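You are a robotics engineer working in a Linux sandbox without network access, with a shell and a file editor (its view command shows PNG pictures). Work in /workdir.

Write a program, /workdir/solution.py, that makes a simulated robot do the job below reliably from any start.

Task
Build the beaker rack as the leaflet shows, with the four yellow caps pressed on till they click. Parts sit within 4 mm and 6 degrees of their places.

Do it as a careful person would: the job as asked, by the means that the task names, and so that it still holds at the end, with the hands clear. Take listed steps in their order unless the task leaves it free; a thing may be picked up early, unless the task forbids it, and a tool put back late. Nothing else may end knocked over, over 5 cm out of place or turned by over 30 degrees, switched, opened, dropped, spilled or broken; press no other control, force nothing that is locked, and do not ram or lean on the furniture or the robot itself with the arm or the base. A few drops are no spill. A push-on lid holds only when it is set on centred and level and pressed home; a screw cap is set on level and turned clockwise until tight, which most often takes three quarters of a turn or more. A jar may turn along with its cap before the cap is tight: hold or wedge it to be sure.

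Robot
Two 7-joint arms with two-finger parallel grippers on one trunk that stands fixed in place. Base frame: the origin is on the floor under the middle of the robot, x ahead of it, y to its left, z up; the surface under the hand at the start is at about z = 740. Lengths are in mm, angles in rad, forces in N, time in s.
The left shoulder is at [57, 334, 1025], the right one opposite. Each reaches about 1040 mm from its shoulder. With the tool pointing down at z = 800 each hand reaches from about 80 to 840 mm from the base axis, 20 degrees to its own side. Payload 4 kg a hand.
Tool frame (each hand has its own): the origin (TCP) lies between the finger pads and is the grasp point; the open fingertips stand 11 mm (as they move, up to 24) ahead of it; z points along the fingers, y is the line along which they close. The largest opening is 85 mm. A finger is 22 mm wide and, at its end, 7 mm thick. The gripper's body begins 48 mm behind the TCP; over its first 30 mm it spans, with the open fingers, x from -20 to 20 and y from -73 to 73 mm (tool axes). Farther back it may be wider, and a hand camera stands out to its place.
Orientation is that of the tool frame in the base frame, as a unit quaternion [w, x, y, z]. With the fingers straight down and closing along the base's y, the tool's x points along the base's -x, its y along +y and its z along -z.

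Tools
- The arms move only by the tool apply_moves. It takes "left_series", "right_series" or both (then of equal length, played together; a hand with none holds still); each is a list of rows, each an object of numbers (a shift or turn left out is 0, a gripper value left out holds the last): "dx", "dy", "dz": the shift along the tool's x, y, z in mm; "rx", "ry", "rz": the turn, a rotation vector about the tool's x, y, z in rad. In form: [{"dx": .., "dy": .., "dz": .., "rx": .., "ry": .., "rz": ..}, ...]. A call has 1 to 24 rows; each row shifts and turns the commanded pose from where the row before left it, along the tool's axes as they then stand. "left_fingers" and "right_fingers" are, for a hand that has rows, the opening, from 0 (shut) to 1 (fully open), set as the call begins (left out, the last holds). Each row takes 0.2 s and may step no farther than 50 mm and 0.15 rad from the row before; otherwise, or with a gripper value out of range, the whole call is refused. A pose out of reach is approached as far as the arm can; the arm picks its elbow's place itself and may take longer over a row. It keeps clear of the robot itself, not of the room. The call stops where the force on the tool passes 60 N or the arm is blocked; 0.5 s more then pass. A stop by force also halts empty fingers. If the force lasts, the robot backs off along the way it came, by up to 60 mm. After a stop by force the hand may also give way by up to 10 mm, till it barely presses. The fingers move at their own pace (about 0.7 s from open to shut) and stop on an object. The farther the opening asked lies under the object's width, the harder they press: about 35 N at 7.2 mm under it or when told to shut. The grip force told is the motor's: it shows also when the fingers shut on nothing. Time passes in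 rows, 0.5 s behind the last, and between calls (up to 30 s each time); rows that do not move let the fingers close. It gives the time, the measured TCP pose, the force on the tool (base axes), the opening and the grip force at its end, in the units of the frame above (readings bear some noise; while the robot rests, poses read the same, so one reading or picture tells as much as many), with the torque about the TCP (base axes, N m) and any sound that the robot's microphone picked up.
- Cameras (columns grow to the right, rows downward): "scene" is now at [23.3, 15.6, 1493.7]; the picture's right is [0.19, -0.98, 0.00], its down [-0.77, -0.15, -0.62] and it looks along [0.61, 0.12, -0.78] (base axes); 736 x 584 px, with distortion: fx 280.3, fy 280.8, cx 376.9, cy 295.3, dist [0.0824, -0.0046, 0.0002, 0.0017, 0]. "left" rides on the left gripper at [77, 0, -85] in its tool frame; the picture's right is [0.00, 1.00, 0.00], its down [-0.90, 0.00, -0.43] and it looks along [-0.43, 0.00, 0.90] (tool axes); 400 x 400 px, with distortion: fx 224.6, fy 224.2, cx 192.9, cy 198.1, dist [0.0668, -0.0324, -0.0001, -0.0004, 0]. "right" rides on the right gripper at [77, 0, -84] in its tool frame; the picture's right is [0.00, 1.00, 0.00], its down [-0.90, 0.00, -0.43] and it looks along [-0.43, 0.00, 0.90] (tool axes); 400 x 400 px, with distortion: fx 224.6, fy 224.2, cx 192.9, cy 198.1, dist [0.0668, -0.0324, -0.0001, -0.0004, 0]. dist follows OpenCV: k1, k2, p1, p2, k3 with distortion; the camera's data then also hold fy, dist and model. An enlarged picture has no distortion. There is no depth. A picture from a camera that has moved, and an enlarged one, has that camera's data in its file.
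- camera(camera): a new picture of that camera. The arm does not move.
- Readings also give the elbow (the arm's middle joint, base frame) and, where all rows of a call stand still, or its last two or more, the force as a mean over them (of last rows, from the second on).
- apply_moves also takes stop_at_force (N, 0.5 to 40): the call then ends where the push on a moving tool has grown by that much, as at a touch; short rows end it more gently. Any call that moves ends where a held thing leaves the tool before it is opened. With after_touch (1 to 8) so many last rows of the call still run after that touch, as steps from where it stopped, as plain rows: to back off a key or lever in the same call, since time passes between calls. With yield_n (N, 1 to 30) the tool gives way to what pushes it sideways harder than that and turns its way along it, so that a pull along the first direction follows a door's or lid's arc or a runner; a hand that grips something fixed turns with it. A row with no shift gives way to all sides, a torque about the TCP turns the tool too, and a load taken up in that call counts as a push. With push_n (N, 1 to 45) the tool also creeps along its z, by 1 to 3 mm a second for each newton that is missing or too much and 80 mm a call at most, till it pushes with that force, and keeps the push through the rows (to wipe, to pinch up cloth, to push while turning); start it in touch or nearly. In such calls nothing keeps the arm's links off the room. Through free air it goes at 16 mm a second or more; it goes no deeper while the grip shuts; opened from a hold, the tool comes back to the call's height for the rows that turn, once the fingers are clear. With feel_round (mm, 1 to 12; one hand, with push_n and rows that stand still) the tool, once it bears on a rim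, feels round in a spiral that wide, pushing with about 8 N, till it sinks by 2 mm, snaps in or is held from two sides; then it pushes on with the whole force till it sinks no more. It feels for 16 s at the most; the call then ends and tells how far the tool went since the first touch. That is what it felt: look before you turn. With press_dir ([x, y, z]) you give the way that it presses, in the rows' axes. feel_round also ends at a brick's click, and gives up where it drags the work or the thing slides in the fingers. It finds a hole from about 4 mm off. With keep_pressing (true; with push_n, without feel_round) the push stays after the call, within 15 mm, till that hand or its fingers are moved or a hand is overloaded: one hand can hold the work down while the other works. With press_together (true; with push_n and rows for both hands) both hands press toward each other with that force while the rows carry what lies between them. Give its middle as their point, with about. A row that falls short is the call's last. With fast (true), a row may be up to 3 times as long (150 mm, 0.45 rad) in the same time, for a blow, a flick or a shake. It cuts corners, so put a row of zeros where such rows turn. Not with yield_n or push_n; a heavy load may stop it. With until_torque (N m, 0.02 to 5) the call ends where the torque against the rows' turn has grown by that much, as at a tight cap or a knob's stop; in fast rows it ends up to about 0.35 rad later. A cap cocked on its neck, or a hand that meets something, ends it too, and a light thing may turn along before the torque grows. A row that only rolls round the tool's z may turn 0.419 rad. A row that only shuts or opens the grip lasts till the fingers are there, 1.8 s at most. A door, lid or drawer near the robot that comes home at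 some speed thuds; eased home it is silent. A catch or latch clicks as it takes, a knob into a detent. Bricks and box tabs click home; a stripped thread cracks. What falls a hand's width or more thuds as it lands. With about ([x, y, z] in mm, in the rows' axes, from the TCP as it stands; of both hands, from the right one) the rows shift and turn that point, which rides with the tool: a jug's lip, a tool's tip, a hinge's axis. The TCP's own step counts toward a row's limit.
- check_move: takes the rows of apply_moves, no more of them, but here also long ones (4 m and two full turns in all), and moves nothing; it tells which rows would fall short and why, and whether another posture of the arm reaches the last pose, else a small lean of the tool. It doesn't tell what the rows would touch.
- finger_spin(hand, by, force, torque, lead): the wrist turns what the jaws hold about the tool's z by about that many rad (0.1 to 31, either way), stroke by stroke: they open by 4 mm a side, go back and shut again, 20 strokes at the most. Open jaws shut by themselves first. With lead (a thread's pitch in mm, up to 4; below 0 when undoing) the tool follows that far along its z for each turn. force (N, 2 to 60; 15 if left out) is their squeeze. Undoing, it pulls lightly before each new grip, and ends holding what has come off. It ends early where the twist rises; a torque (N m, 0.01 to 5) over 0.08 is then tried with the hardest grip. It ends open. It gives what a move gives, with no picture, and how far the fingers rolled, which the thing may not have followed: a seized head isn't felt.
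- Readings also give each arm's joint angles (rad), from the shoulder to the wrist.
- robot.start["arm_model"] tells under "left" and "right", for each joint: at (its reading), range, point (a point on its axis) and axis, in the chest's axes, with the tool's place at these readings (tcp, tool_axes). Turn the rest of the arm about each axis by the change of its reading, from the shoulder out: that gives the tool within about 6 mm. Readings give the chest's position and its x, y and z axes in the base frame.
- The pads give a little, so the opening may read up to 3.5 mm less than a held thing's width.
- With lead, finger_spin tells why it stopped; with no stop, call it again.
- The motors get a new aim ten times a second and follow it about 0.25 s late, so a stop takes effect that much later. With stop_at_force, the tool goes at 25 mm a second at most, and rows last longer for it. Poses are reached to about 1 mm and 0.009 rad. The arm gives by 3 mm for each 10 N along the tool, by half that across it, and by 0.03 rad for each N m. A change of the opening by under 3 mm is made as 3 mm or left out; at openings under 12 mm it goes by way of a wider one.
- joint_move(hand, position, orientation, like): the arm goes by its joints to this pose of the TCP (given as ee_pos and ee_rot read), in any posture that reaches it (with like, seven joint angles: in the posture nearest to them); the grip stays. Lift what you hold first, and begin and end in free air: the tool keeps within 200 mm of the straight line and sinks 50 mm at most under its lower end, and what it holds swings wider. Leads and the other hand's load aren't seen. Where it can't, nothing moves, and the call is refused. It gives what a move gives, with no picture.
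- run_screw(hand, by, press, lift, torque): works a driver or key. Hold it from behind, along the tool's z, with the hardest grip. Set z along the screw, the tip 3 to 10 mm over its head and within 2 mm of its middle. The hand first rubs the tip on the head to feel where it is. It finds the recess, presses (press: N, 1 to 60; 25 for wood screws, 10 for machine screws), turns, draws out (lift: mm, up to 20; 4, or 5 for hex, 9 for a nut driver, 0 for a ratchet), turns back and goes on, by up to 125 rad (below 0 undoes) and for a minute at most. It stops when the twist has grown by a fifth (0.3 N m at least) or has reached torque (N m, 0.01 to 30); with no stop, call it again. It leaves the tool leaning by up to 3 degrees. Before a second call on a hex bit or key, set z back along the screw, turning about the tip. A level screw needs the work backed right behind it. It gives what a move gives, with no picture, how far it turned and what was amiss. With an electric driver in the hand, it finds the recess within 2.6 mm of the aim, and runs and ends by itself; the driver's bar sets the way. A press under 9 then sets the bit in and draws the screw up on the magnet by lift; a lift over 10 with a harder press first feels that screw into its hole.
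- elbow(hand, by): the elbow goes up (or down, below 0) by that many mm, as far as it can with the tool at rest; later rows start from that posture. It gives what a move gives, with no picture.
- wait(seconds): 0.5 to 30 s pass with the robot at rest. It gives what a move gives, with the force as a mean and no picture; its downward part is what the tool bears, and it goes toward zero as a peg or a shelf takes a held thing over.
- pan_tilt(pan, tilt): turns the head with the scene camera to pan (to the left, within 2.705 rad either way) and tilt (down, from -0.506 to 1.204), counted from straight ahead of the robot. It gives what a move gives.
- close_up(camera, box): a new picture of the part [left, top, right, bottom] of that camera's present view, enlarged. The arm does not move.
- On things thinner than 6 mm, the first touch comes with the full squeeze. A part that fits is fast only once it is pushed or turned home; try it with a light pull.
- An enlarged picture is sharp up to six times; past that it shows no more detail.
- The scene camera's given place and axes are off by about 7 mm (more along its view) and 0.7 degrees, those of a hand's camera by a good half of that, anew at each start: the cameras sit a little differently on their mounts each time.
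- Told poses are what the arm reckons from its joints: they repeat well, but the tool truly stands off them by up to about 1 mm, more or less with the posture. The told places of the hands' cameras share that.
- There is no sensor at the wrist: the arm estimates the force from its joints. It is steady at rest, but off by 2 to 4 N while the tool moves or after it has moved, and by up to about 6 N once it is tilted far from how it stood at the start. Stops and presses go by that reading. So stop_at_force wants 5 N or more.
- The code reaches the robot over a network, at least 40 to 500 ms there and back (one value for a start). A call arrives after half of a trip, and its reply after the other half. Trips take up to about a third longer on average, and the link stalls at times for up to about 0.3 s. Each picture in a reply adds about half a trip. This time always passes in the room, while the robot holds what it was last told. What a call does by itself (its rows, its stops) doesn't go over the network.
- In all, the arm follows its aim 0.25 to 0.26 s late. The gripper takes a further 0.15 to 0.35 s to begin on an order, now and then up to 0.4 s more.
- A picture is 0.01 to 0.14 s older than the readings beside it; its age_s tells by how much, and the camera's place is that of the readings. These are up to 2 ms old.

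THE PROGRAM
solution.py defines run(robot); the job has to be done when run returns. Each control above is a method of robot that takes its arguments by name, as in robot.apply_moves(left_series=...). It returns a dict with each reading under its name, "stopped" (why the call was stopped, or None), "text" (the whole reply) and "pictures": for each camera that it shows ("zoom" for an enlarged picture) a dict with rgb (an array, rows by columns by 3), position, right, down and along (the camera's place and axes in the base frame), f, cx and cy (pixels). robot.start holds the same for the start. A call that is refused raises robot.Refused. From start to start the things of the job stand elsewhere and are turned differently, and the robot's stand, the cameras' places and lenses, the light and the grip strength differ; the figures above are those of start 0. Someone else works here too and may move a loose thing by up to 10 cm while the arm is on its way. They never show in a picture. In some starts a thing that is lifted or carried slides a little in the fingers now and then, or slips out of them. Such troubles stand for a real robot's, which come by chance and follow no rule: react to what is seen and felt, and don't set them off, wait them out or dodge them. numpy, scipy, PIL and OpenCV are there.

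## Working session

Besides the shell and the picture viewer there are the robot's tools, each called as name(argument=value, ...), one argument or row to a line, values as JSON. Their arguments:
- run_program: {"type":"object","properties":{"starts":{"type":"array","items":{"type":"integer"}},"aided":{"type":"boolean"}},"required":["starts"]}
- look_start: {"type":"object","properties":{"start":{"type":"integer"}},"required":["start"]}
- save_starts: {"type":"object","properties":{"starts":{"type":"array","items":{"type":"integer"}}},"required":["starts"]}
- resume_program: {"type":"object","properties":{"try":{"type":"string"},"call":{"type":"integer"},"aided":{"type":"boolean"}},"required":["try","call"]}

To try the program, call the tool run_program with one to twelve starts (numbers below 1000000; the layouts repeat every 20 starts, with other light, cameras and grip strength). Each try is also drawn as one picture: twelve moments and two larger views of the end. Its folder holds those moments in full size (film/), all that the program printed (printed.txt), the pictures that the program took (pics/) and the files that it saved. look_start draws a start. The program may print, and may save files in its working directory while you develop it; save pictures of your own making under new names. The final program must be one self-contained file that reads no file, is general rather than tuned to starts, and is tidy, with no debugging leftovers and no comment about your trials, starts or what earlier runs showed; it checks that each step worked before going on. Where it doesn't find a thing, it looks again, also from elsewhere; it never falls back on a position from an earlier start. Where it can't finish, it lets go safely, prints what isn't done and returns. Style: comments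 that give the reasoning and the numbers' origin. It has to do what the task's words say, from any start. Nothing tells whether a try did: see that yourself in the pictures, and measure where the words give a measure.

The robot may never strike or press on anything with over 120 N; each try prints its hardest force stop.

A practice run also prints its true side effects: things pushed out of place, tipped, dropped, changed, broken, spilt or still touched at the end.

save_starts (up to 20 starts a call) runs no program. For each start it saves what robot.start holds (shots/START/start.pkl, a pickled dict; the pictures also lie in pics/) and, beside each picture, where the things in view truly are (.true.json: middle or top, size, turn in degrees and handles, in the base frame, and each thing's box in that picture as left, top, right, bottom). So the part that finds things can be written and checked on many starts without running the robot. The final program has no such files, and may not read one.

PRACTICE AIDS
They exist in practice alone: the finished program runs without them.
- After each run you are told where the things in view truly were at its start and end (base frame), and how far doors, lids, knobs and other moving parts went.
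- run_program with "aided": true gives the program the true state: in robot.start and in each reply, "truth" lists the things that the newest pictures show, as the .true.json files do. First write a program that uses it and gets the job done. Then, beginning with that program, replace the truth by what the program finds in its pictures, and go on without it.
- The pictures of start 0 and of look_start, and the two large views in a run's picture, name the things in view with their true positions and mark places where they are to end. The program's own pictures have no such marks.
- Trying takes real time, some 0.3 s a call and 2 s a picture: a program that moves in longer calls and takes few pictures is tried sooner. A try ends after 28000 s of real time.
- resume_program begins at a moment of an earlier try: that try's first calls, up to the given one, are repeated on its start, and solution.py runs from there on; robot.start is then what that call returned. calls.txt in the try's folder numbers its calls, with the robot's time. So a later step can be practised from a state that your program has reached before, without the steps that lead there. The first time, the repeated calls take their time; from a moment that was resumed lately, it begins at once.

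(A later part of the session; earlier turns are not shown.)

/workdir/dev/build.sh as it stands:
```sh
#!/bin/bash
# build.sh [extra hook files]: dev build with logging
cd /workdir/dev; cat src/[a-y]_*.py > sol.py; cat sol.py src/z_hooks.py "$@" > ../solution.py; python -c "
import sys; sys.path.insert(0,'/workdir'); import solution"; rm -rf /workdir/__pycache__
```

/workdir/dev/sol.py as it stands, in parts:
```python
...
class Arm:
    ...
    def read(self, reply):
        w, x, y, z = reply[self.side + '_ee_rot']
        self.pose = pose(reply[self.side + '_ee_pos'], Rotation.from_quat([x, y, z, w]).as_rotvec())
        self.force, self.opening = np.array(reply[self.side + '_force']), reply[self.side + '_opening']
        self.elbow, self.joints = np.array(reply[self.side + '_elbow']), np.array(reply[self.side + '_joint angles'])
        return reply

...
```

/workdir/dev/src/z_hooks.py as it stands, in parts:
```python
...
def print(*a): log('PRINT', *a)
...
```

```bash
cd /workdir/dev && sed -n 1,320p src/e_job.py
```

```text
# -------------------------------------------------------------------------------------- the job

SEEN = 0.33     # a right fit has 0.45 or more of its edges borne out, a wrong one mostly under 0.25
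GLIMPSED = 0.2  # worth a closer look


def on_table(T):
    return pose((*T[:2, 3], TABLE + 20), np.arctan2(T[1, 0], T[0, 0]) * UP)


def held_guess(where, hand):
    """A held part may have slid and turned between the pads, but hardly across them."""
    return Guess(where, (4, 1, 5, 0.015, 0.06, 0.012), hand)


def strewn_level(centre, reach, count=60000):
    """Random upright poses about a point, turned by up to 45 degrees."""
    return pose(centre + RNG.uniform(-1, 1, (count, 3)) * [*reach, 0], RNG.uniform(-0.8, 0.8, (count, 1)) * UP)


def strewn(shape, centre, reach, count=160000):
    """Random poses about a point: a third stand or lie on the table or a tray, a third higher up, and the rest lean."""
    third = RNG.integers(3, size=count)
    tilt = np.where(third < 2, RNG.choice([0, 0.5, 0.5, 1], count), RNG.random(count)) * np.pi
    slope, height = np.where(third > 0, [RNG.normal(0, 0.12, count), RNG.exponential(22, count)], [[0], [2]])
    turn = Rotation.from_euler('ZYX', np.c_[RNG.uniform(-np.pi, np.pi, count), slope, tilt])
    poses = pose(centre + RNG.normal(0, reach / 2, (count, 3)), turn.as_rotvec())
    poses[:, 2, 3] += TABLE + height - shape.lowest(poses)
    return poses


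class Workplace:
    """The two arms, the three cameras, and what is known of the things on the table."""
    GAP = 20.0      # kept under a moving hand or part: a slide in the fingers may take up 15 mm of it

    def __init__(self, robot):
        self.link = Link(robot)
        self.arms = [Arm(self.link, 'right'), Arm(self.link, 'left')]
        self.mounts = {camera: np.eye(4) for camera in ('scene', 'left', 'right')}
        self.gains = {camera: np.ones(3) for camera in self.mounts}
        self.base, self.leaflet, self.trays, self.fittings, self.parts = None, None, [], [], []
        self.held = {}      # for each hand that holds something: the part and its pose in the tool frame

    def other(self, arm):
        return self.arms[1 - self.arms.index(arm)]

    def things(self, but=None):
        return [body for body in [self.base, self.leaflet, *self.trays, *self.fittings, *self.parts] if body not in (but, None)]

    def safe_level(self, arm, poses, opening):
        """The least height of the TCP at which the hand and its load clear everything at all of these poses."""
        points = hand_shape(round(opening)).points[::4]
        part, in_hand = self.held.get(arm, (None, None))
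        if part:
            points = np.vstack([points, carry(in_hand, part.shape.points)])
        height = height_map(self.things(but=part))
        return max(T[2, 3] + (height(carry(T, points)) - carry(T, points)[:, 2]).max() + self.GAP for T in poses)

    def travel(self, arm, goal, opening=None):
        """Up, across and down, no higher than is needed."""
        part, in_hand = self.held.get(arm, (None, None))
        level = self.safe_level(arm, [arm.aim] + arm.between(arm.aim, goal, 25), arm.opening if opening is None else opening)
        stops = [raised(T, level - T[2, 3]) for T in (arm.aim, goal) if level > T[2, 3] + 1]
        try:
            arm.move(*stops, goal, goal, step=30 if part else 45, opening=opening)
        finally:
            if part:
                part.pose = arm.pose @ in_hand

    def stand_by(self, arm, *coming):
        """The idle hand waits on its own side with its camera on the rack; farther out if the other hand comes there."""
        T = arm.sighting(self.base.pose[:3, 3] + 40 * UP, arm.sign * np.pi / 2, -0.7, 450)
        if any(arm.sign * (each - self.base.pose)[1, 3] > 150 for each in (self.other(arm).aim, *coming)):
            T = pose((-150, 220 * arm.sign, 0)) @ T
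        if abs(T - arm.aim).max() > 10:
            self.travel(arm, T, opening=85)
        if abs(arm.joints[0]) > 1.8:    # the shoulder has turned over, and the elbow is in the other arm's way
            arm.unwind()
            self.travel(arm, T)

    def approach(self, arm, goal, opening=None):
        """Travels once the other hand is out of the way."""
        if self.base and self.other(arm) not in self.held:
            self.stand_by(self.other(arm), goal)
        self.travel(arm, goal, opening)

    def look(self, arm, centre, radius):
        """A picture by a hand's camera (or the scene's, for None), enlarged to a ball about a point."""
        name = arm.side if arm else 'scene'
        lens = self.link.start['pictures'][name]
        camera = (arm.pose @ arm.lens if arm else camera_pose(lens)) @ self.mounts[name]
        x, y, depth = carry(inv(camera), centre)
        slope = np.array([x, y]) / depth
        middle = [lens['cx'], lens['cy']] + lens['f'] * slope * (1 + lens['dist'][0] * slope @ slope)
        size = np.array(lens['rgb'].shape[1::-1])
        half = size * np.clip(lens['f'] * radius / depth / size.min(), 1 / 12, 1 / 2)   # sharp up to six times
        middle = np.clip(middle, half, size - half)
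        reply = self.link.call('close_up', camera=name, box=[int(round(v)) for v in (*(middle - half), *(middle + half))])
        return View(reply['pictures']['zoom'], self.mounts[name], self.gains[name], [b for a in self.arms for b in a.bodies])

    def look_from(self, arm, centre, radius, swing, pitch, distance):
        T = arm.vantage(centre, swing, pitch, distance)
        self.approach(arm, raised(T, max(0, self.safe_level(arm, [T], 85) + 20 - T[2, 3])), opening=85)
        return self.look(arm, centre, radius)

    def find_base(self):
        """The base's rough pose, by the scene camera or, failing that, by the hands' cameras."""
        for arm, y in ((None, 0), (self.arms[0], -120), (self.arms[1], 120)):
            centre = np.array([500, y, TABLE])
            view = self.look_from(arm, centre, 420, 0, 0.7, 480) if arm else self.look(None, centre, 420)
            if arm:
                arm.unwind()
            where, quality = seek_base(view)
            if quality > SEEN:
                return where
        raise Trouble('the base was not found')

    def calibrate(self):
        """Works out how the cameras truly sit, from the base as seen from three sides by each hand."""
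        rough = self.find_base()
        self.base = Body(BASE, rough, 'beige')
        self.leaflet = Body(LEAFLET, pose((rough[0, 3] + 140, rough[1, 3], TABLE)))     # till it is seen, as near as can be
        centre = rough[:3, 3] + 20 * UP
        views = {self.look(None, centre, 190): 'scene'}
        for arm in self.arms:
            for swing, pitch in ((-1.4, 0.35), (0, 0.7), (1.4, 0.35)):
                views[self.look_from(arm, centre, 200, swing * arm.sign, pitch, 340)] = arm.side
            self.stand_by(arm)

        def unpack(x):
            return (pose((x[0], x[1], TABLE + 20), x[2] * UP),
                    {name: pose(m[:3], m[3:]) for name, m in zip(self.mounts, x[3:].reshape(3, 6))})

        def misfit(x, sights):
            base, mounts = unpack(x)
            for view, name in views.items():
                view.camera = view.told @ mounts[name]
            return np.concatenate([x[3:] / np.tile([5, 5, 8, 0.01, 0.01, 0.01], 3)]     # the mounts' stated errors
                                  + [(view.project(carry(base, marks)) - seen).ravel() for view, seen in sights.items()])

        def refit(view, near):
            axes = pose(near[:3, 3], six(view.camera)[3:])      # one picture tells least about the distance
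            return fit(BASE, 'beige', Guess(near, (3, 3, 9, 0.015, 0.015, 0.01), axes), [view], [])

        # The later rounds put right a view in which the first has settled on the wrong edges.
        marks, x = box((-120, 120), (-120, 120), (-15, 20)), np.r_[six(rough)[[0, 1, 5]], np.zeros(18)]
        fits = {view: refit(view, seek_base(view)[0]) for view in views}
        for _ in range(4):
            sights = {view: view.project(carry(T, marks)) for view, (T, quality) in fits.items()
                      if quality > SEEN and apart(BASE, T, rough) < 60}
            x = least_squares(misfit, x, args=(sights,), x_scale='jac', loss='soft_l1').x
            self.base.pose, self.mounts = unpack(x)
            fits = {view: refit(view, self.base.pose) for view in views}
            if all(quality > SEEN + 0.15 and apart(BASE, T, self.base.pose) < 4 for T, quality in fits.values()):
                break
        else:
            raise Trouble('the cameras disagree about the base')
        # The bars of the base's floor are its palest part; they serve as a colour card.
        floor = carry(self.base.pose, box(np.arange(-80, 80, 2), np.arange(-80, 80, 2), (-15,)))
        for name, view in dict(zip(views.values(), views)).items():
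            self.gains[name] *= BASE_COLOUR / np.percentile(sample(view.rgb, view.project(floor)[None])[0], 85, axis=0)

    def survey(self):
        """Finds the leaflet, and the trays by the frame and the blue dividers; lists the parts in the leaflet's order."""
        centre = self.base.pose[:3, 3] * [1, 1, 0] + TABLE * UP
        views = [self.look(None, centre, 420)]
        where, quality = seek(BOARD, 'pale grey', strewn_level(centre + [220, 0, 0], (100, 160)), LEVEL, views, [self.base])
        if quality > SEEN:
            self.leaflet.pose = where

        def find_level(shape, colour, height):
            for arm in (*self.arms, None):
                where, quality = seek(shape, colour, strewn_level(centre + height * UP, (250, 550)), LEVEL, views, [self.base])
                if quality > SEEN:
                    return where
                if arm:
                    views.append(self.look_from(arm, centre + [0, 290 * arm.sign, 0], 300, 0, 0.6, 400))
                    self.stand_by(arm)
            raise Trouble(f'the {colour} parts were not found')

        frame, rows = find_level(FRAME, 'beige', 14), find_level(BLUE_TRIO, 'blue', 32) @ pose((0, -CLIP_ROWS[4], 0))
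        self.trays = [Body(FRAME_TRAY, raised(frame, -14), 'grey'), Body(DIVIDER_TRAY, raised(rows, -32), 'grey')]
        self.fittings = [Body(shape, tray.pose, 'pale grey') for shape, tray in zip((COLLARS, CLIPS), self.trays)]
        # In the leaflet the blue dividers run away from the reader. The seats' heights over the base's
        # middle follow from its floor (5 mm) and the posts' shoulders.
        slots = (PITCH, 0, -PITCH)
        self.parts = (
            [Part(GREY_DIVIDER, rows @ pose((0, y, 0)), pose((x, 0, 13), np.pi / 2 * UP)) for y, x in zip(CLIP_ROWS[:3], slots)]
            + [Part(BLUE_DIVIDER, rows @ pose((0, y, 0)), pose((0, slot, 13))) for y, slot in zip(CLIP_ROWS[3:], slots)]
            + [Part(CORNER_POST, frame @ pose((35, y, 38.5)), pose(c + 48.5 * UP)) for y, c in zip(TRAY_ROWS, CORNERS)]
            + [Part(TOP_FRAME, frame, pose(75 * UP))]
            + [Part(POST_CAP, frame @ pose((-35, y, -1.5)), pose(c + 94.5 * UP)) for y, c in zip(TRAY_ROWS, CORNERS)])

    def seat(self, part):
        return part.nearest(self.base.pose @ part.seat)

    def follow_base(self, views):
        """Updates where the base and the parts in it are: it is loose, and may have been pushed or moved."""
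        rack = [part for part in self.parts if part.seated] + [self.base]
        others = self.things(but=self.base)
        # The scene camera stands still, so its errors repeat: its view, the first, is enough if it is clear.
        for some, enough in ((views[:1], SEEN + 0.2), (views, SEEN + 0.1)):
            where, quality = fit(BASE, 'beige', level_guess(self.base.pose, 5, 0.025), some, others)
            if quality > enough:
                break
        else:
            others = [body for body in others if body not in rack]
            views = [self.look(arm, self.base.pose[:3, 3], 300) for arm in (None, *self.arms)]
            found = seek(BASE, 'beige', strewn_level(self.base.pose[:3, 3], (120, 120)), LEVEL, views, others)
            where, quality = max((where, quality), found, key=lambda option: option[1])
            if quality < SEEN:
                raise Trouble('the base is out of sight')
        shift = on_table(where) @ inv(self.base.pose)
        for body in rack:
            body.pose = shift @ body.pose

    def follow_loose(self, views, but):
        """Updates the other loose parts: the edges of one that has been knocked aside would mislead a search."""
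        for part in self.parts:
            if part is not but and part.known and not part.seated:
                others = [body for body in self.things(but=part) if body is not but]
                where, quality = fit(part.shape, part.colour, level_guess(part.pose, 4, 0.025), views, others)
                if quality > SEEN + 0.1:
                    part.pose = where

    def views_of_rack(self, arm, part):
        """Pictures of a part at the rack by all three cameras, brought to agree on where the base is.

        The arms know their places to a millimetre or so only, which is half of what the parts allow.
        Returns the views, and the correction that was needed for this arm's.
        """
        self.stand_by(self.other(arm))
        centre, radius = part.pose[:3, 3] - 20 * UP, max(part.shape.radius + 45, 100)
        views = [self.look(None, self.base.pose[:3, 3] + 40 * UP, 175)]
        views += [self.look(looker, centre, radius) for looker in (self.other(arm), arm)]
        self.follow_base(views)
        guess = Guess(self.base.pose, (1.5, 1.5, 1, 0.003, 0.003, 0.006))
        # The frame, once it is on, hides so much of the base that it has to count as a part of it.
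        frame = next((each for each in self.parts if each.kind is TOP_FRAME and each.seated), None)
        others = [body for body in self.things(but=self.base) if body is not frame]
        for view in views:
            seen, quality = fit(RACK if frame else BASE, 'beige', guess, [view], others)
            correction = self.base.pose @ inv(seen) if quality > SEEN and apart(BASE, seen, guess.pose) < 4 else np.eye(4)
            view.camera = correction @ view.camera
        return views, correction

    def belief(self, part, T, quality, views):
        """A fit's quality, less for a wrong colour and for sticking in something, as a fit to stray edges does."""
        masks = [view.cover([Body(part.shape, T)]) for view in views]
        colour = max(COLOURS[part.colour](*view.rgb[mask].T).sum() / (mask.sum() + 1) for view, mask in zip(views, masks))
        corners, depth = carry(T, part.shape.corners), 0
        if part.shape.is_round and apart(part.shape, T, self.seat(part)) > part.kind.slack:
            solid = [body for body in self.things(but=part) if body not in (self.leaflet, *self.fittings)]
            depth = max(TABLE - corners[:, 2].min(), *(-body.distance(corners).min() for body in solid))
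        return quality * ramp(colour, 0, 0.2) - 0.06 * max(0, depth - 1.5)

    def find(self, part):
        """Looks for a part that may lie in any way: first near where it was last, then farther out.

        Returns how far the sighting is to be believed.
        """
        for arm in self.arms:
            self.stand_by(arm)
        self.follow_base([self.look(each, self.base.pose[:3, 3], 175) for each in (None, *self.arms)])
        others, last = self.things(but=part), part.pose[:3, 3]

        def search(point, reach, distance, sides, hints):
            centre, radius = np.r_[point[:2], TABLE + 30], reach + part.shape.radius
            arm = self.arms[int(centre[1] > self.base.pose[1, 3])]
            views = [self.look_from(arm, centre, radius, swing, pitch, distance) for swing, pitch in sides]
            self.stand_by(arm)
            views.append(self.look(None, centre, radius))
            self.follow_loose(views, part)
            if part.kind is CORNER_POST:    # as grey as the trays: only its edges tell it, so all others have to go
                views = [view.without(others) for view in views]
            seeds = strewn(part.shape, centre, reach)
            seeds = seeds[abs(seeds[:, 0, 3] - self.base.pose[0, 3]) < 300]     # from the table's edge to the arms' reach
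            T, _ = seek(part.shape, part.colour, seeds, ANYHOW, views, others, (self.seat(part), part.taken_from, part.pose, *hints))
            # Upside down, each part has nearly the same outline; only a close fit tells the two apart.
            fits = [fit(part.shape, part.colour, Guess(T @ flip, np.r_[2, 2, 4, 2 / part.shape.levers]), views, others)
                    for flip in (np.eye(4), part.shape.flip)]
            T, quality = max(fits, key=lambda option: option[1])
            return T, quality, self.belief(part, T, quality, views)

        sightings = []
        for reach in (110, 220, 300, 400):
            T, quality, belief = search(last, reach, 260 + reach / 2, ((-1.3, -0.1), (1.3, -0.1)), ())
            if quality > GLIMPSED and belief > 0:
                close = ((1.5, -0.35), (0, 0.6), (-1.5, -0.35))
                sightings.append(search(T[:3, 3], 40, 200 + part.shape.radius / 2, close, (T,)))
                if sightings[-1][2] > SEEN + 0.1:
                    break
            if quality > GLIMPSED:
                others.append(Body(part.shape, T, part.colour))     # so that the next search turns to something else
        # A part that is half hidden fits poorly, but is believed where nothing else fits better.
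        T, _, belief = max(sightings, key=lambda sighting: sighting[2], default=(None, 0, 0))
        if belief < GLIMPSED:
            raise Trouble('it was not found')
        corners = carry(T, part.shape.corners)      # a fit may have sunk it a little into the table or a tray
        part.pose = raised(T, -min(0, corners[:, 2].min() - TABLE, *(tray.distance(corners).min() for tray in self.trays)))
        return belief


class Job(Workplace):
    ATTEMPTS = 8
    TABLE_EDGE = 190.0      # a part's middle stays 60 mm inside the table's edge, 250 mm or more before the base's

    def best_pose(self, arm, poses, grasp, bodies, part=None):
        """The cheapest of these tool poses, for the arm's reach and the room about the fingers."""
        def ease(T):
            return max(arm.strain(T), arm.strain(raised(T, max(75, 930 - T[2, 3]))))    # also at the height of travel

        # The hand open and shut in its place, and on its way there, where it may stray by 2 mm.
        stages = [(grasp.opening, 0, 0, bodies + [part] * bool(part)), (grasp.width, 0, 0, bodies)]
        stages += [(grasp.opening, back, 2, bodies) for back in (12, 30, 52, 75)]
        best = (np.inf, None)
        for cost, T in sorted(((ease(T), T) for T in poses), key=lambda option: option[0]):
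            if cost >= min(best[0], 5):
                break
```

```bash
cd /workdir/dev && sed -n 321,630p src/e_job.py
```

```text
            gap = np.inf
            for opening, back, margin, near in stages:
                if gap > 0:
                    gap = min(gap, clearance(Body(hand_shape(opening), backed_off(T, back)), near) - margin)
            cost += 0.1 * max(0, 4 - gap) + (5 if gap < 0.3 else 0)
            if cost < best[0]:
                best = (cost, T)
        return best

    def plan(self, part, start, grasps, goals, arms, in_the_way=()):
        """The arm and grasp that suit both the part at its start and one of the goals for it; None if none do."""
        best = Plan(5, None, None, None, None)
        options = [(g.cost + 0.003 * max(0, arm.sign * (self.base.pose - start)[1, 3]), arm, g) for arm in arms for g in grasps]
        least = min(option[0] for option in options)
        goals = np.concatenate([goal @ part.symmetries for goal in goals])
        for cost, arm, g in sorted(((cost - least, arm, g) for cost, arm, g in options), key=lambda option: option[0]):
            if cost >= best.cost:
                break
            bodies = self.things(but=part)
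            pick_cost, pick = self.best_pose(arm, start @ part.symmetries @ g.pose, g, [*bodies, *in_the_way], Body(part.shape, start))
            if cost + pick_cost < best.cost:
                place_cost, place = self.best_pose(arm, goals @ g.pose, g, bodies)
                if cost + pick_cost + place_cost < best.cost:
                    best = Plan(cost + pick_cost + place_cost, arm, g, pick, place)
        return best if best.arm else None

    def take(self, part, plan):
        """Grips the part, after a last look from just above it, since it may have been moved meanwhile."""
        arm, giver = plan.arm, self.other(plan.arm)
        self.approach(arm, backed_off(plan.pick, 75), opening=plan.grasp.opening)
        views = [self.look(arm, part.pose[:3, 3], part.shape.radius + 40)]
        guess = level_guess(part.pose, 4, 0.025)
        if giver in self.held:
            views.append(self.look(giver, part.pose[:3, 3], part.shape.radius + 40))
            guess = Guess(part.pose, (4, 2, 5, 0.08, 0.08, 0.02), giver.pose)   # held by its edges, it may also have tilted
        others = self.things(but=part)
        where, quality = fit(part.shape, part.colour, guess, views, others)
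        if quality < SEEN:
            if any(len(view.visible(part.shape, part.pose, others)) > len(part.shape.points) / 4 for view in views):
                raise Trouble('it is not where it was')
            where = part.pose       # it is hidden from here, so the fingers have to tell
        pick, part.pose = where @ inv(part.pose) @ plan.pick, where
        arm.move(backed_off(pick, 40))
        # A divider that lies flat is only 4 mm high, so the fingers go on till they feel the table.
        flat = carry(part.pose, part.shape.corners)[:, 2].max() < TABLE + 8
        if arm.move(raised(pick, -10 * flat), step=5, stop_at_force=10):
            if (arm.pose - pick)[:3, 3] @ way_out(pick) > 4:
                arm.failed.append(pick)
                raise Trouble('something is in the way of the fingers')
            # The fingertips advance as they close, and must not dig into what they have touched.
            arm.move(backed_off(arm.pose, 0.5 + fingertip(plan.grasp.width) - fingertip(plan.grasp.opening)))
        arm.grip(0)
        if abs(arm.opening - plan.grasp.width) > min(3.5, plan.grasp.width / 2):
            arm.failed.append(pick)
            raise Trouble('the fingers missed it')
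        self.held[arm] = (part, inv(pick) @ part.pose)
        if self.held.pop(giver, None):
            giver.grip(giver.opening + 20)
            giver.move(giver.aim @ pose(-70 * UP))
            self.stand_by(giver)
        else:
            part.taken_from = part.pose
            arm.move(backed_off(arm.aim, 20), step=10)

    def let_go(self, arm, opening):
        self.held.pop(arm, None)
        arm.grip(opening)
        arm.move(backed_off(arm.aim, 20), backed_off(arm.aim, 70), step=20)

    def set_down(self, arm, place):
        """Lowers the held part towards a tool pose till it touches, and lets go."""
        part, in_hand = self.held[arm]
        self.approach(arm, raised(place, 40))
        arm.move(raised(place, -5), step=3, stop_at_force=8)
        part.pose = arm.pose @ in_hand
        self.let_go(arm, min(85, arm.opening + 12))

    def insert(self, part, plan):
        """Lines the held part up over its seat by sight, lowers it till it touches, and lets go."""
        arm, above = plan.arm, part.kind.lead_in + self.GAP
        self.approach(arm, raised(plan.place, above))
        forces = [8, 10, 14]        # the force reading wanders by 4 N; a harder push would only shove the base
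        for _ in range(7):
            views, correction = self.views_of_rack(arm, part)
            guess = held_guess(correction @ arm.pose @ self.held[arm][1], correction @ arm.pose)
            where, quality = fit(part.shape, part.colour, guess, views, self.things(but=part))
            if quality < SEEN:
                raise Trouble('it is not seen in the hand')
            part.pose, self.held[arm] = where, (part, inv(correction @ arm.pose) @ where)
            seat = self.seat(part)
            hover = raised(seat, above) @ inv(where) @ arm.aim
            if apart(part.shape, where, raised(seat, above)) > 5:
                self.travel(arm, hover)     # a large correction is checked by another look
                continue
            floor = (seat @ inv(where) @ arm.pose)[2, 3]
            arm.move(hover, raised(hover, 6 - self.GAP), step=10)
            arm.move(raised(hover, -above - 4), step=3, stop_at_force=forces.pop(0))
            if arm.pose[2, 3] - floor < 0.75 * part.kind.slack:
                part.pose = seat
                self.let_go(arm, plan.grasp.opening)
                return
            arm.move(hover, hover, step=15)
            if not forces:
                break
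        raise Trouble('it does not go in')

    def check(self, arm, part):
        """Looks whether the part sits."""
        views, _ = self.views_of_rack(arm, part)
        guess = Guess(self.seat(part), np.r_[2, 2, 3, 1.5 / part.shape.levers])
        part.pose, quality = fit(part.shape, part.colour, guess, views, self.things(but=part))
        if quality < SEEN or apart(part.shape, part.pose, guess.pose) > part.kind.slack:
            raise Trouble('it does not sit')
        part.known = part.seated = True

    def click(self, cap):
        """Presses a cap home with the shut fingertips: between the pads it would slide before it clicks."""
        top = cap.pose[:3, 3] + 8.5 * UP
        options = [(arm, tool(top, arm.bearing(top), pitch) @ pose((7 * (pitch > 0), 0, -fingertip(0))))
                   for arm in self.arms for pitch in (0, 0.15, 0.3, 0.45)]
        arm, press = min(options, key=lambda o: o[0].strain(raised(o[1], 30)) + 3 * norm(o[1][:2, 2])
                         + norm(o[0].aim[:3, 3] - top) / 1000)
        for depth, force in ((17, 30), (25, 40), (33, 40)):     # the arm gives by 3 mm or more for each 10 N
            if 'snap' in self.link.heard:
                return
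            self.approach(arm, raised(press, 40), opening=0)
            arm.move(raised(press, 6), step=15)
            arm.move(raised(press, -depth), step=1.5, stop_at_force=force)
            arm.move(raised(press, 40), step=15)
        if 'snap' not in self.link.heard:
            raise Trouble('it does not click')

    def hand_over(self, part):
        """Takes a fallen divider any way it can, and holds it out, leaning to the other hand; returns that hand's plan."""
        for g, giver in product(sorted(FALLEN_GRASPS, key=lambda each: each.cost), self.arms):
            if self.best_pose(giver, part.pose @ part.symmetries @ g.pose, g, self.things(but=part), part)[0] > 2:
                continue
            taker = self.other(giver)
            for lean, turn in product((np.pi / 4, 0.4), (0, np.pi / 2)):
                goals = [pose((450, y, 920), yaw * UP) @ pose(turn=(giver.sign * lean, 0, 0)) @ pose(turn=turn * UP)
                         for y in (-80, 0, 80) for yaw in (-0.3, 0, 0.3)]
                first = self.plan(part, part.pose, [g], goals, [giver])
                if first and self.plan(part, first.place @ inv(g.pose), FACE_GRASPS, [self.seat(part)], [taker],
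                                       [Body(hand_shape(g.width), first.place)]):
                    self.take(part, first)
                    self.travel(giver, first.place)
                    second = self.plan(part, part.pose, FACE_GRASPS, [self.seat(part)], [taker], [giver.hand])
                    if not second:
                        raise Trouble('the other hand cannot take it')
                    return second

    def lay_aside(self, part):
        """Moves a part that no grasp takes straight to its seat to where one does; returns whether it could.

        Posts and caps go to a free spot before the base or on a tray, the others back to where they came from.
        """
        goals = [part.on_tray]
        if part.shape.is_round:
            turns = [pose(turn=k * np.pi / 4 * UP) @ pose(turn=(np.pi / 2, 0, 0)) for k in range(8)]
            spots = [self.base.pose @ pose((-180, y, -20)) for y in (-70, 70)]
            spots += [tray.pose @ pose((x, 0, 4)) for tray, x in zip(self.trays, (-95, 0))]
            goals, easy = [], [g for g in part.kind.grasps if g.cost < 1.7]
            for spot, turn in product(spots, turns + [np.eye(4)] * (part.kind is POST_CAP)):
                goal = raised(spot, -part.shape.lowest(turn)) @ turn
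                free = clearance(Body(part.shape, raised(goal, 5)), self.things(but=part)) > 4
                if free and self.plan(part, goal, easy, [self.seat(part)], self.arms):
                    goals.append(goal)
        plan = goals and self.plan(part, part.pose, part.kind.grasps, goals, self.arms)
        if plan:
            self.take(part, plan)
            self.set_down(plan.arm, plan.place)
        return bool(plan)

    def ways_to_slide(self, part):
        """The longest free slide in each direction, those that gain the most room first."""
        walls = [body for body in self.things(but=part) if body not in self.trays]
        points = carry(part.pose, part.shape.points)
        x, y, _ = part.pose[:3, 2 if part.shape.is_round else 0]

        def gaps(shift):
            return np.min([wall.distance(points + shift) for wall in walls], axis=0)

        def overlap(shift):
            return -np.minimum(gaps(shift), 0).sum()

        # The models are a little stout, so a part that leans on something seems to overlap it already.
        options, allowed = [], 1.3 * overlap(0) + 4
        for angle in np.arctan2(y, x) + np.arange(24) * np.pi / 12:
            free = None
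            for shift in np.arange(5, 85, 5)[:, None] * [np.cos(angle), np.sin(angle), 0]:
                over_edge = (part.pose - self.base.pose)[0, 3] + shift[0] < -self.TABLE_EDGE
                if overlap(shift) > allowed or over_edge:
                    break
                free = shift
            if free is not None:
                options.append(free)
        return sorted(options, key=lambda shift: -np.minimum(gaps(shift), 30).mean() - norm(shift) / 20)

    def nudge(self, part):
        """Slides a part that lies too tight for any grasp into the open, with the shut fingertips.

        They push it from behind. Where they find no room there, they press on its middle and roll or draw it.
        """
        points, middle = carry(part.pose, part.shape.points), part.pose[:3, 3]
        column = middle + np.arange(120)[:, None] * UP / 2
        top = column[part.distance(column) < 3][-1] - 3 * UP
        around = self.things(but=part)
        for shift in self.ways_to_slide(part)[:8]:
            way = unit(shift)
            rear = points[points @ way < (points @ way).min() + 3]
            rear = sorted(rear, key=lambda point: abs(np.cross(way, point - middle)[2]) + point[2])[::len(rear) // 8 + 1]
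            # A fingertip spans 11 mm to its side; it starts 4 mm off, and 3 mm under the edge that it pushes.
            # After 35 mm a round part has rolled out from under it, by a third of that.
            strokes = [(point - 15 * way - 3 * UP, shift + 4 * way, True) for point in rear]
            for (tip, stroke, pushing), arm in product(strokes + [(top, min(norm(shift), 35) * way, False)], self.arms):
                swept = [Body(b.shape, pose(-share * stroke) @ b.pose) for b in around for share in np.linspace(0, 1, 5)]
                poses = [tool(tip, np.arctan2(way[1], way[0]) + turn, pitch) @ pose(-fingertip(0) * UP)
                         for turn in np.arange(4) * np.pi / 2 for pitch in (0, 0.4, -0.4)]
                cost, start = self.best_pose(arm, poses, FINGERTIPS, swept, part if pushing else None)
                if cost < 3:
                    self.approach(arm, raised(start, 40), opening=0)
                    arm.move(raised(start, 0 if pushing else -8), step=3, stop_at_force=6)
                    feel = {'stop_at_force': 15} if pushing else {'push_n': 10}
                    arm.move(*[arm.aim] * 4, pose(stroke) @ arm.aim, step=3, **feel)
                    arm.aim = arm.pose
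                    arm.move(pose(40 * UP - 8 * way) @ arm.aim, step=10)
                    part.pose = pose(shift if pushing else stroke / 3) @ part.pose
                    return
        raise Trouble('there is no way to take it')

    def install(self, part):
        """Brings a part from wherever it is into its seat."""
        for _ in range(4):      # a part on its head is laid down, stood up and only then set in
            part.seated = False
            sure = part.known or self.find(part) > SEEN
            part.known = False      # till it is seen in its seat
            arm = self.arms[0]
            if apart(part.shape, part.pose, self.seat(part)) > part.kind.slack - 0.5:
                plan = self.plan(part, part.pose, part.kind.grasps, [self.seat(part)], self.arms)
                if not plan and part.kind.grasps is FACE_GRASPS:
                    plan = self.hand_over(part)
                if not plan:
                    if self.lay_aside(part):
                        continue
                    if not sure:
                        raise Trouble('it is not seen well enough to be pushed')
                    self.nudge(part)
                    continue
                arm, self.link.heard = plan.arm, ''
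                self.take(part, plan)
                self.insert(part, plan)
            self.check(arm, part)
            if part.kind is POST_CAP:
                self.click(part)
            return
        raise Trouble('it does not come to lie well')

    def clear_hands(self):
        """After a trouble: puts back what is still held, and takes both hands up and aside."""
        for arm in sorted(self.arms, key=lambda each: each in self.held):
            with suppress(Trouble):
                if arm in self.held:
                    arm.grip(0)
                    part, in_hand = self.held[arm]
                    if arm.opening > 2:
                        places = np.concatenate([T @ part.symmetries @ inv(in_hand) for T in (part.on_tray, part.taken_from)])
                        self.set_down(arm, min(places, key=arm.strain))
            with suppress(Trouble):
                if arm in self.held or arm.aim[2, 3] < 900:
                    self.let_go(arm, min(85, arm.opening + 12))
            with suppress(Trouble):
                if arm.aim[2, 3] < 960:     # a move by the joints may sink 50 mm, and the rack is 863 high
                    arm.move(raised(arm.aim, 960 - arm.aim[2, 3]))
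            with suppress(Trouble):
                arm.unwind()

    def persist(self, name, step, *arguments):
        """Tries a step till it works, and clears the hands after each trouble."""
        for _ in range(self.ATTEMPTS):
            try:
                step(*arguments)
                return True
            except Trouble as trouble:
                print(f'{name}: {trouble}')
                self.clear_hands()
        return False

    def build(self):
        self.clear_hands()
        if not (self.persist('base', self.calibrate) and self.persist('trays', self.survey)):
            print('Not done: the kit was not found, so nothing is built.')
            return
        left_out = []
        for part in self.parts:
            # No step of the leaflet is begun while an earlier one is unfinished.
            if any(other.kind is not part.kind for other in left_out) or not self.persist(part.kind.name, self.install, part):
                left_out.append(part)
        self.clear_hands()
        print('Not done: ' + ', '.join(part.kind.name for part in left_out) if left_out else 'The rack is built.')


def run(robot):
    Job(robot).build()
```

```bash
cd /workdir/dev && ./build.sh && python - <<'E'
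import ast,re,collections
src=open('sol.py').read()
print(len(src.splitlines()),'lines', len(src),'bytes')
print('long:',collections.Counter(len(l)//5*5 for l in src.splitlines() if len(l)>120))
t=ast.parse(src)
names=collections.Counter(re.findall(r'[A-Za-z_]\w*',src))
for n in ast.walk(t):
    if isinstance(n,(ast.FunctionDef,ast.ClassDef)) and names[n.name]<2: print('unused def',n.name)
    if isinstance(n,ast.Name) and isinstance(n.ctx,ast.Store) and names[n.id]<2: print('unused name',n.id,n.lineno)
    if isinstance(n,ast.Attribute) and isinstance(n.ctx,ast.Store) and names[n.attr]<2: print('unused attr',n.attr,n.lineno)
    if isinstance(n,ast.alias) and names[(n.asname or n.name)]<2: print('unused import',n.name)
for f in ast.walk(t):
    if isinstance(f,ast.FunctionDef):
        st={n.id for n in ast.walk(f) if isinstance(n,ast.Name) and isinstance(n.ctx,ast.Store)}|{a.arg for a in f.args.args}
        ld={n.id for n in ast.walk(f) if isinstance(n,ast.Name) and isinstance(n.ctx,ast.Load)}
        u=[x for x in st-ld if x not in('_','self')]
        if u: print(f.name,u)
for i,l in enumerate(src.splitlines(),1):
    if len(l)>120: print(i,len(l),l.strip()[:70])
print(re.findall(r'(?i).*\b(?:trial|start \d|run \d|debug|todo|truth|aided)\b.*',src))
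E
sed -n 315,347p sol.py
```

```text
1475 lines 80718 bytes
long: Counter({120: 22, 125: 13, 135: 2, 130: 2})
148 122 """A turned part, from sections (radius, z, radius, z) and visible cir
220 129 DIVIDER_TRAY, CLIPS = tray_shapes(135, 117, [box((x - 6, x + 6), (y - 
473 121 trials = guess.moved(np.repeat(poses, 10, axis=0), RNG.normal(size=siz
561 121 evidence = [Evidence(v, shape, colour, np.arange(len(shape.points)), a
593 124 pale = sample(cv2.blur(COLOURS['beige'](top, green, blue), (80, 80)), 
670 126 return [self.hand] + [Body(LIMB, pose((a + b) / 2, np.pi * unit(unit(b
673 121 """The camera side's azimuth once the lean is taken out, unwrapped abo
693 121 (bend, 1.6, 1.92), (twist, 2.2, 2.85), (tilt, 0.85, 1.25))    # each w
700 128 count = int(max(norm((b - a)[:3]) / step, (norm((b - a)[3:6]) + abs(b 
708 125 rows = [dict(zip(('dx', 'dy', 'dz', 'rx', 'ry', 'rz'), map(float, six(
712 122 reply = self.read(self.link.call('apply_moves', **{self.side + '_serie
727 128 self.read(self.link.call('apply_moves', **{self.side + '_series': [{'d
746 123 options = [(abs(more) - share, self.sighting(target, self.bearing(targ
790 137 + [grasp((0, 0, z), 0, p, 3.5, 18, 18 + room, 0.8 - room / 100) for p 
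797 133 FRAME_GRASPS = [grasp(wall, yaw + turn, p, bite_for(7.5, p), 10, 30, p
901 128 return [body for body in [self.base, self.leaflet, *self.trays, *self.
915 125 level = self.safe_level(arm, [arm.aim] + arm.between(arm.aim, goal, 25
924 121 """The idle hand waits on its own side with its camera on the rack; fa
951 122 reply = self.link.call('close_up', camera=name, box=[int(round(v)) for
952 125 return View(reply['pictures']['zoom'], self.mounts[name], self.gains[n
975 124 self.leaflet = Body(LEAFLET, pose((rough[0, 3] + 140, rough[1, 3], TAB
992 121 + [(view.project(carry(base, marks)) - seen).ravel() for view, seen in
1017 122 """Finds the leaflet, and the trays by the frame and the blue dividers
1020 124 where, quality = seek(BOARD, 'pale grey', strewn_level(centre + [220, 
1026 127 where, quality = seek(shape, colour, strewn_level(centre + height * UP
1041 128 [Part(GREY_DIVIDER, rows @ pose((0, y, 0)), pose((x, 0, 13), np.pi / 2
1096 122 correction = self.base.pose @ inv(seen) if quality > SEEN and apart(BA
1103 122 colour = max(COLOURS[part.colour](*view.rgb[mask].T).sum() / (mask.sum
1130 122 seeds = seeds[abs(seeds[:, 0, 3] - self.base.pose[0, 3]) < 300]     # 
1131 133 T, _ = seek(part.shape, part.colour, seeds, ANYHOW, views, others, (se
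1153 123 part.pose = raised(T, -min(0, corners[:, 2].min() - TABLE, *(tray.dist
1185 128 options = [(g.cost + 0.003 * max(0, arm.sign * (self.base.pose - start
1192 135 pick_cost, pick = self.best_pose(arm, start @ part.symmetries @ g.pose
1207 124 guess = Guess(part.pose, (4, 2, 5, 0.08, 0.08, 0.02), giver.pose)   # 
1306 123 """Takes a fallen divider any way it can, and holds it out, leaning to
1383 121 rear = sorted(rear, key=lambda point: abs(np.cross(way, point - middle
1388 121 swept = [Body(b.shape, pose(-share * stroke) @ b.pose) for b in around
1438 126 places = np.concatenate([T @ part.symmetries @ inv(in_hand) for T in (
1468 126 if any(other.kind is not part.kind for other in left_out) or not self.
[]
        self.gx, self.gy = slopes(self.rgb)
        # The slope that counts as half an edge: a step of some 10 grey levels, more in a grainy picture.
        self.faint = 2.0 + 1.5 * np.percentile(norm(self.gx, axis=2), 30)

    @property
    def eye(self):
        return self.camera[:3, 3]

    def project(self, points):
        local = (points - self.eye) @ self.camera[:3, :3]
        return self.centre + self.f * local[..., :2] / np.maximum(local[..., 2:], 1)

    def pixels_per_mm(self, point):
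        return self.f / max((point - self.eye) @ self.camera[:3, 2], 40)

    def posed(self, shape, T):
        return spun(T, self.eye - T[..., :3, 3]) if shape.is_round else T

    def visible(self, shape, T, others):
        """The indices of the edge samples that are in the picture and that nothing hides."""
        T = self.posed(shape, T)
        points, eye = carry(T, shape.points), carry(inv(T), self.eye)
        uv, sight = self.project(points), eye - shape.points
        faces = np.maximum((sight * shape.normals_a).sum(1), (sight * shape.normals_b).sum(1)) > 0
        index = np.flatnonzero(faces & (uv > 4).all(1) & (uv < self.size - 5).all(1))
        for body, grow in [(Body(shape, T), -0.4)] + [(b, 0.3) for b in others] + [(b, 1.5) for b in self.robot_bodies]:
            index = index[~body.hides(self.eye, points[index], grow)]
        return index

    def cover(self, bodies):
        """A mask of the pixels that these bodies take up."""
        mask = np.zeros(self.rgb.shape[:2], np.uint8)
        for body in bodies:
```

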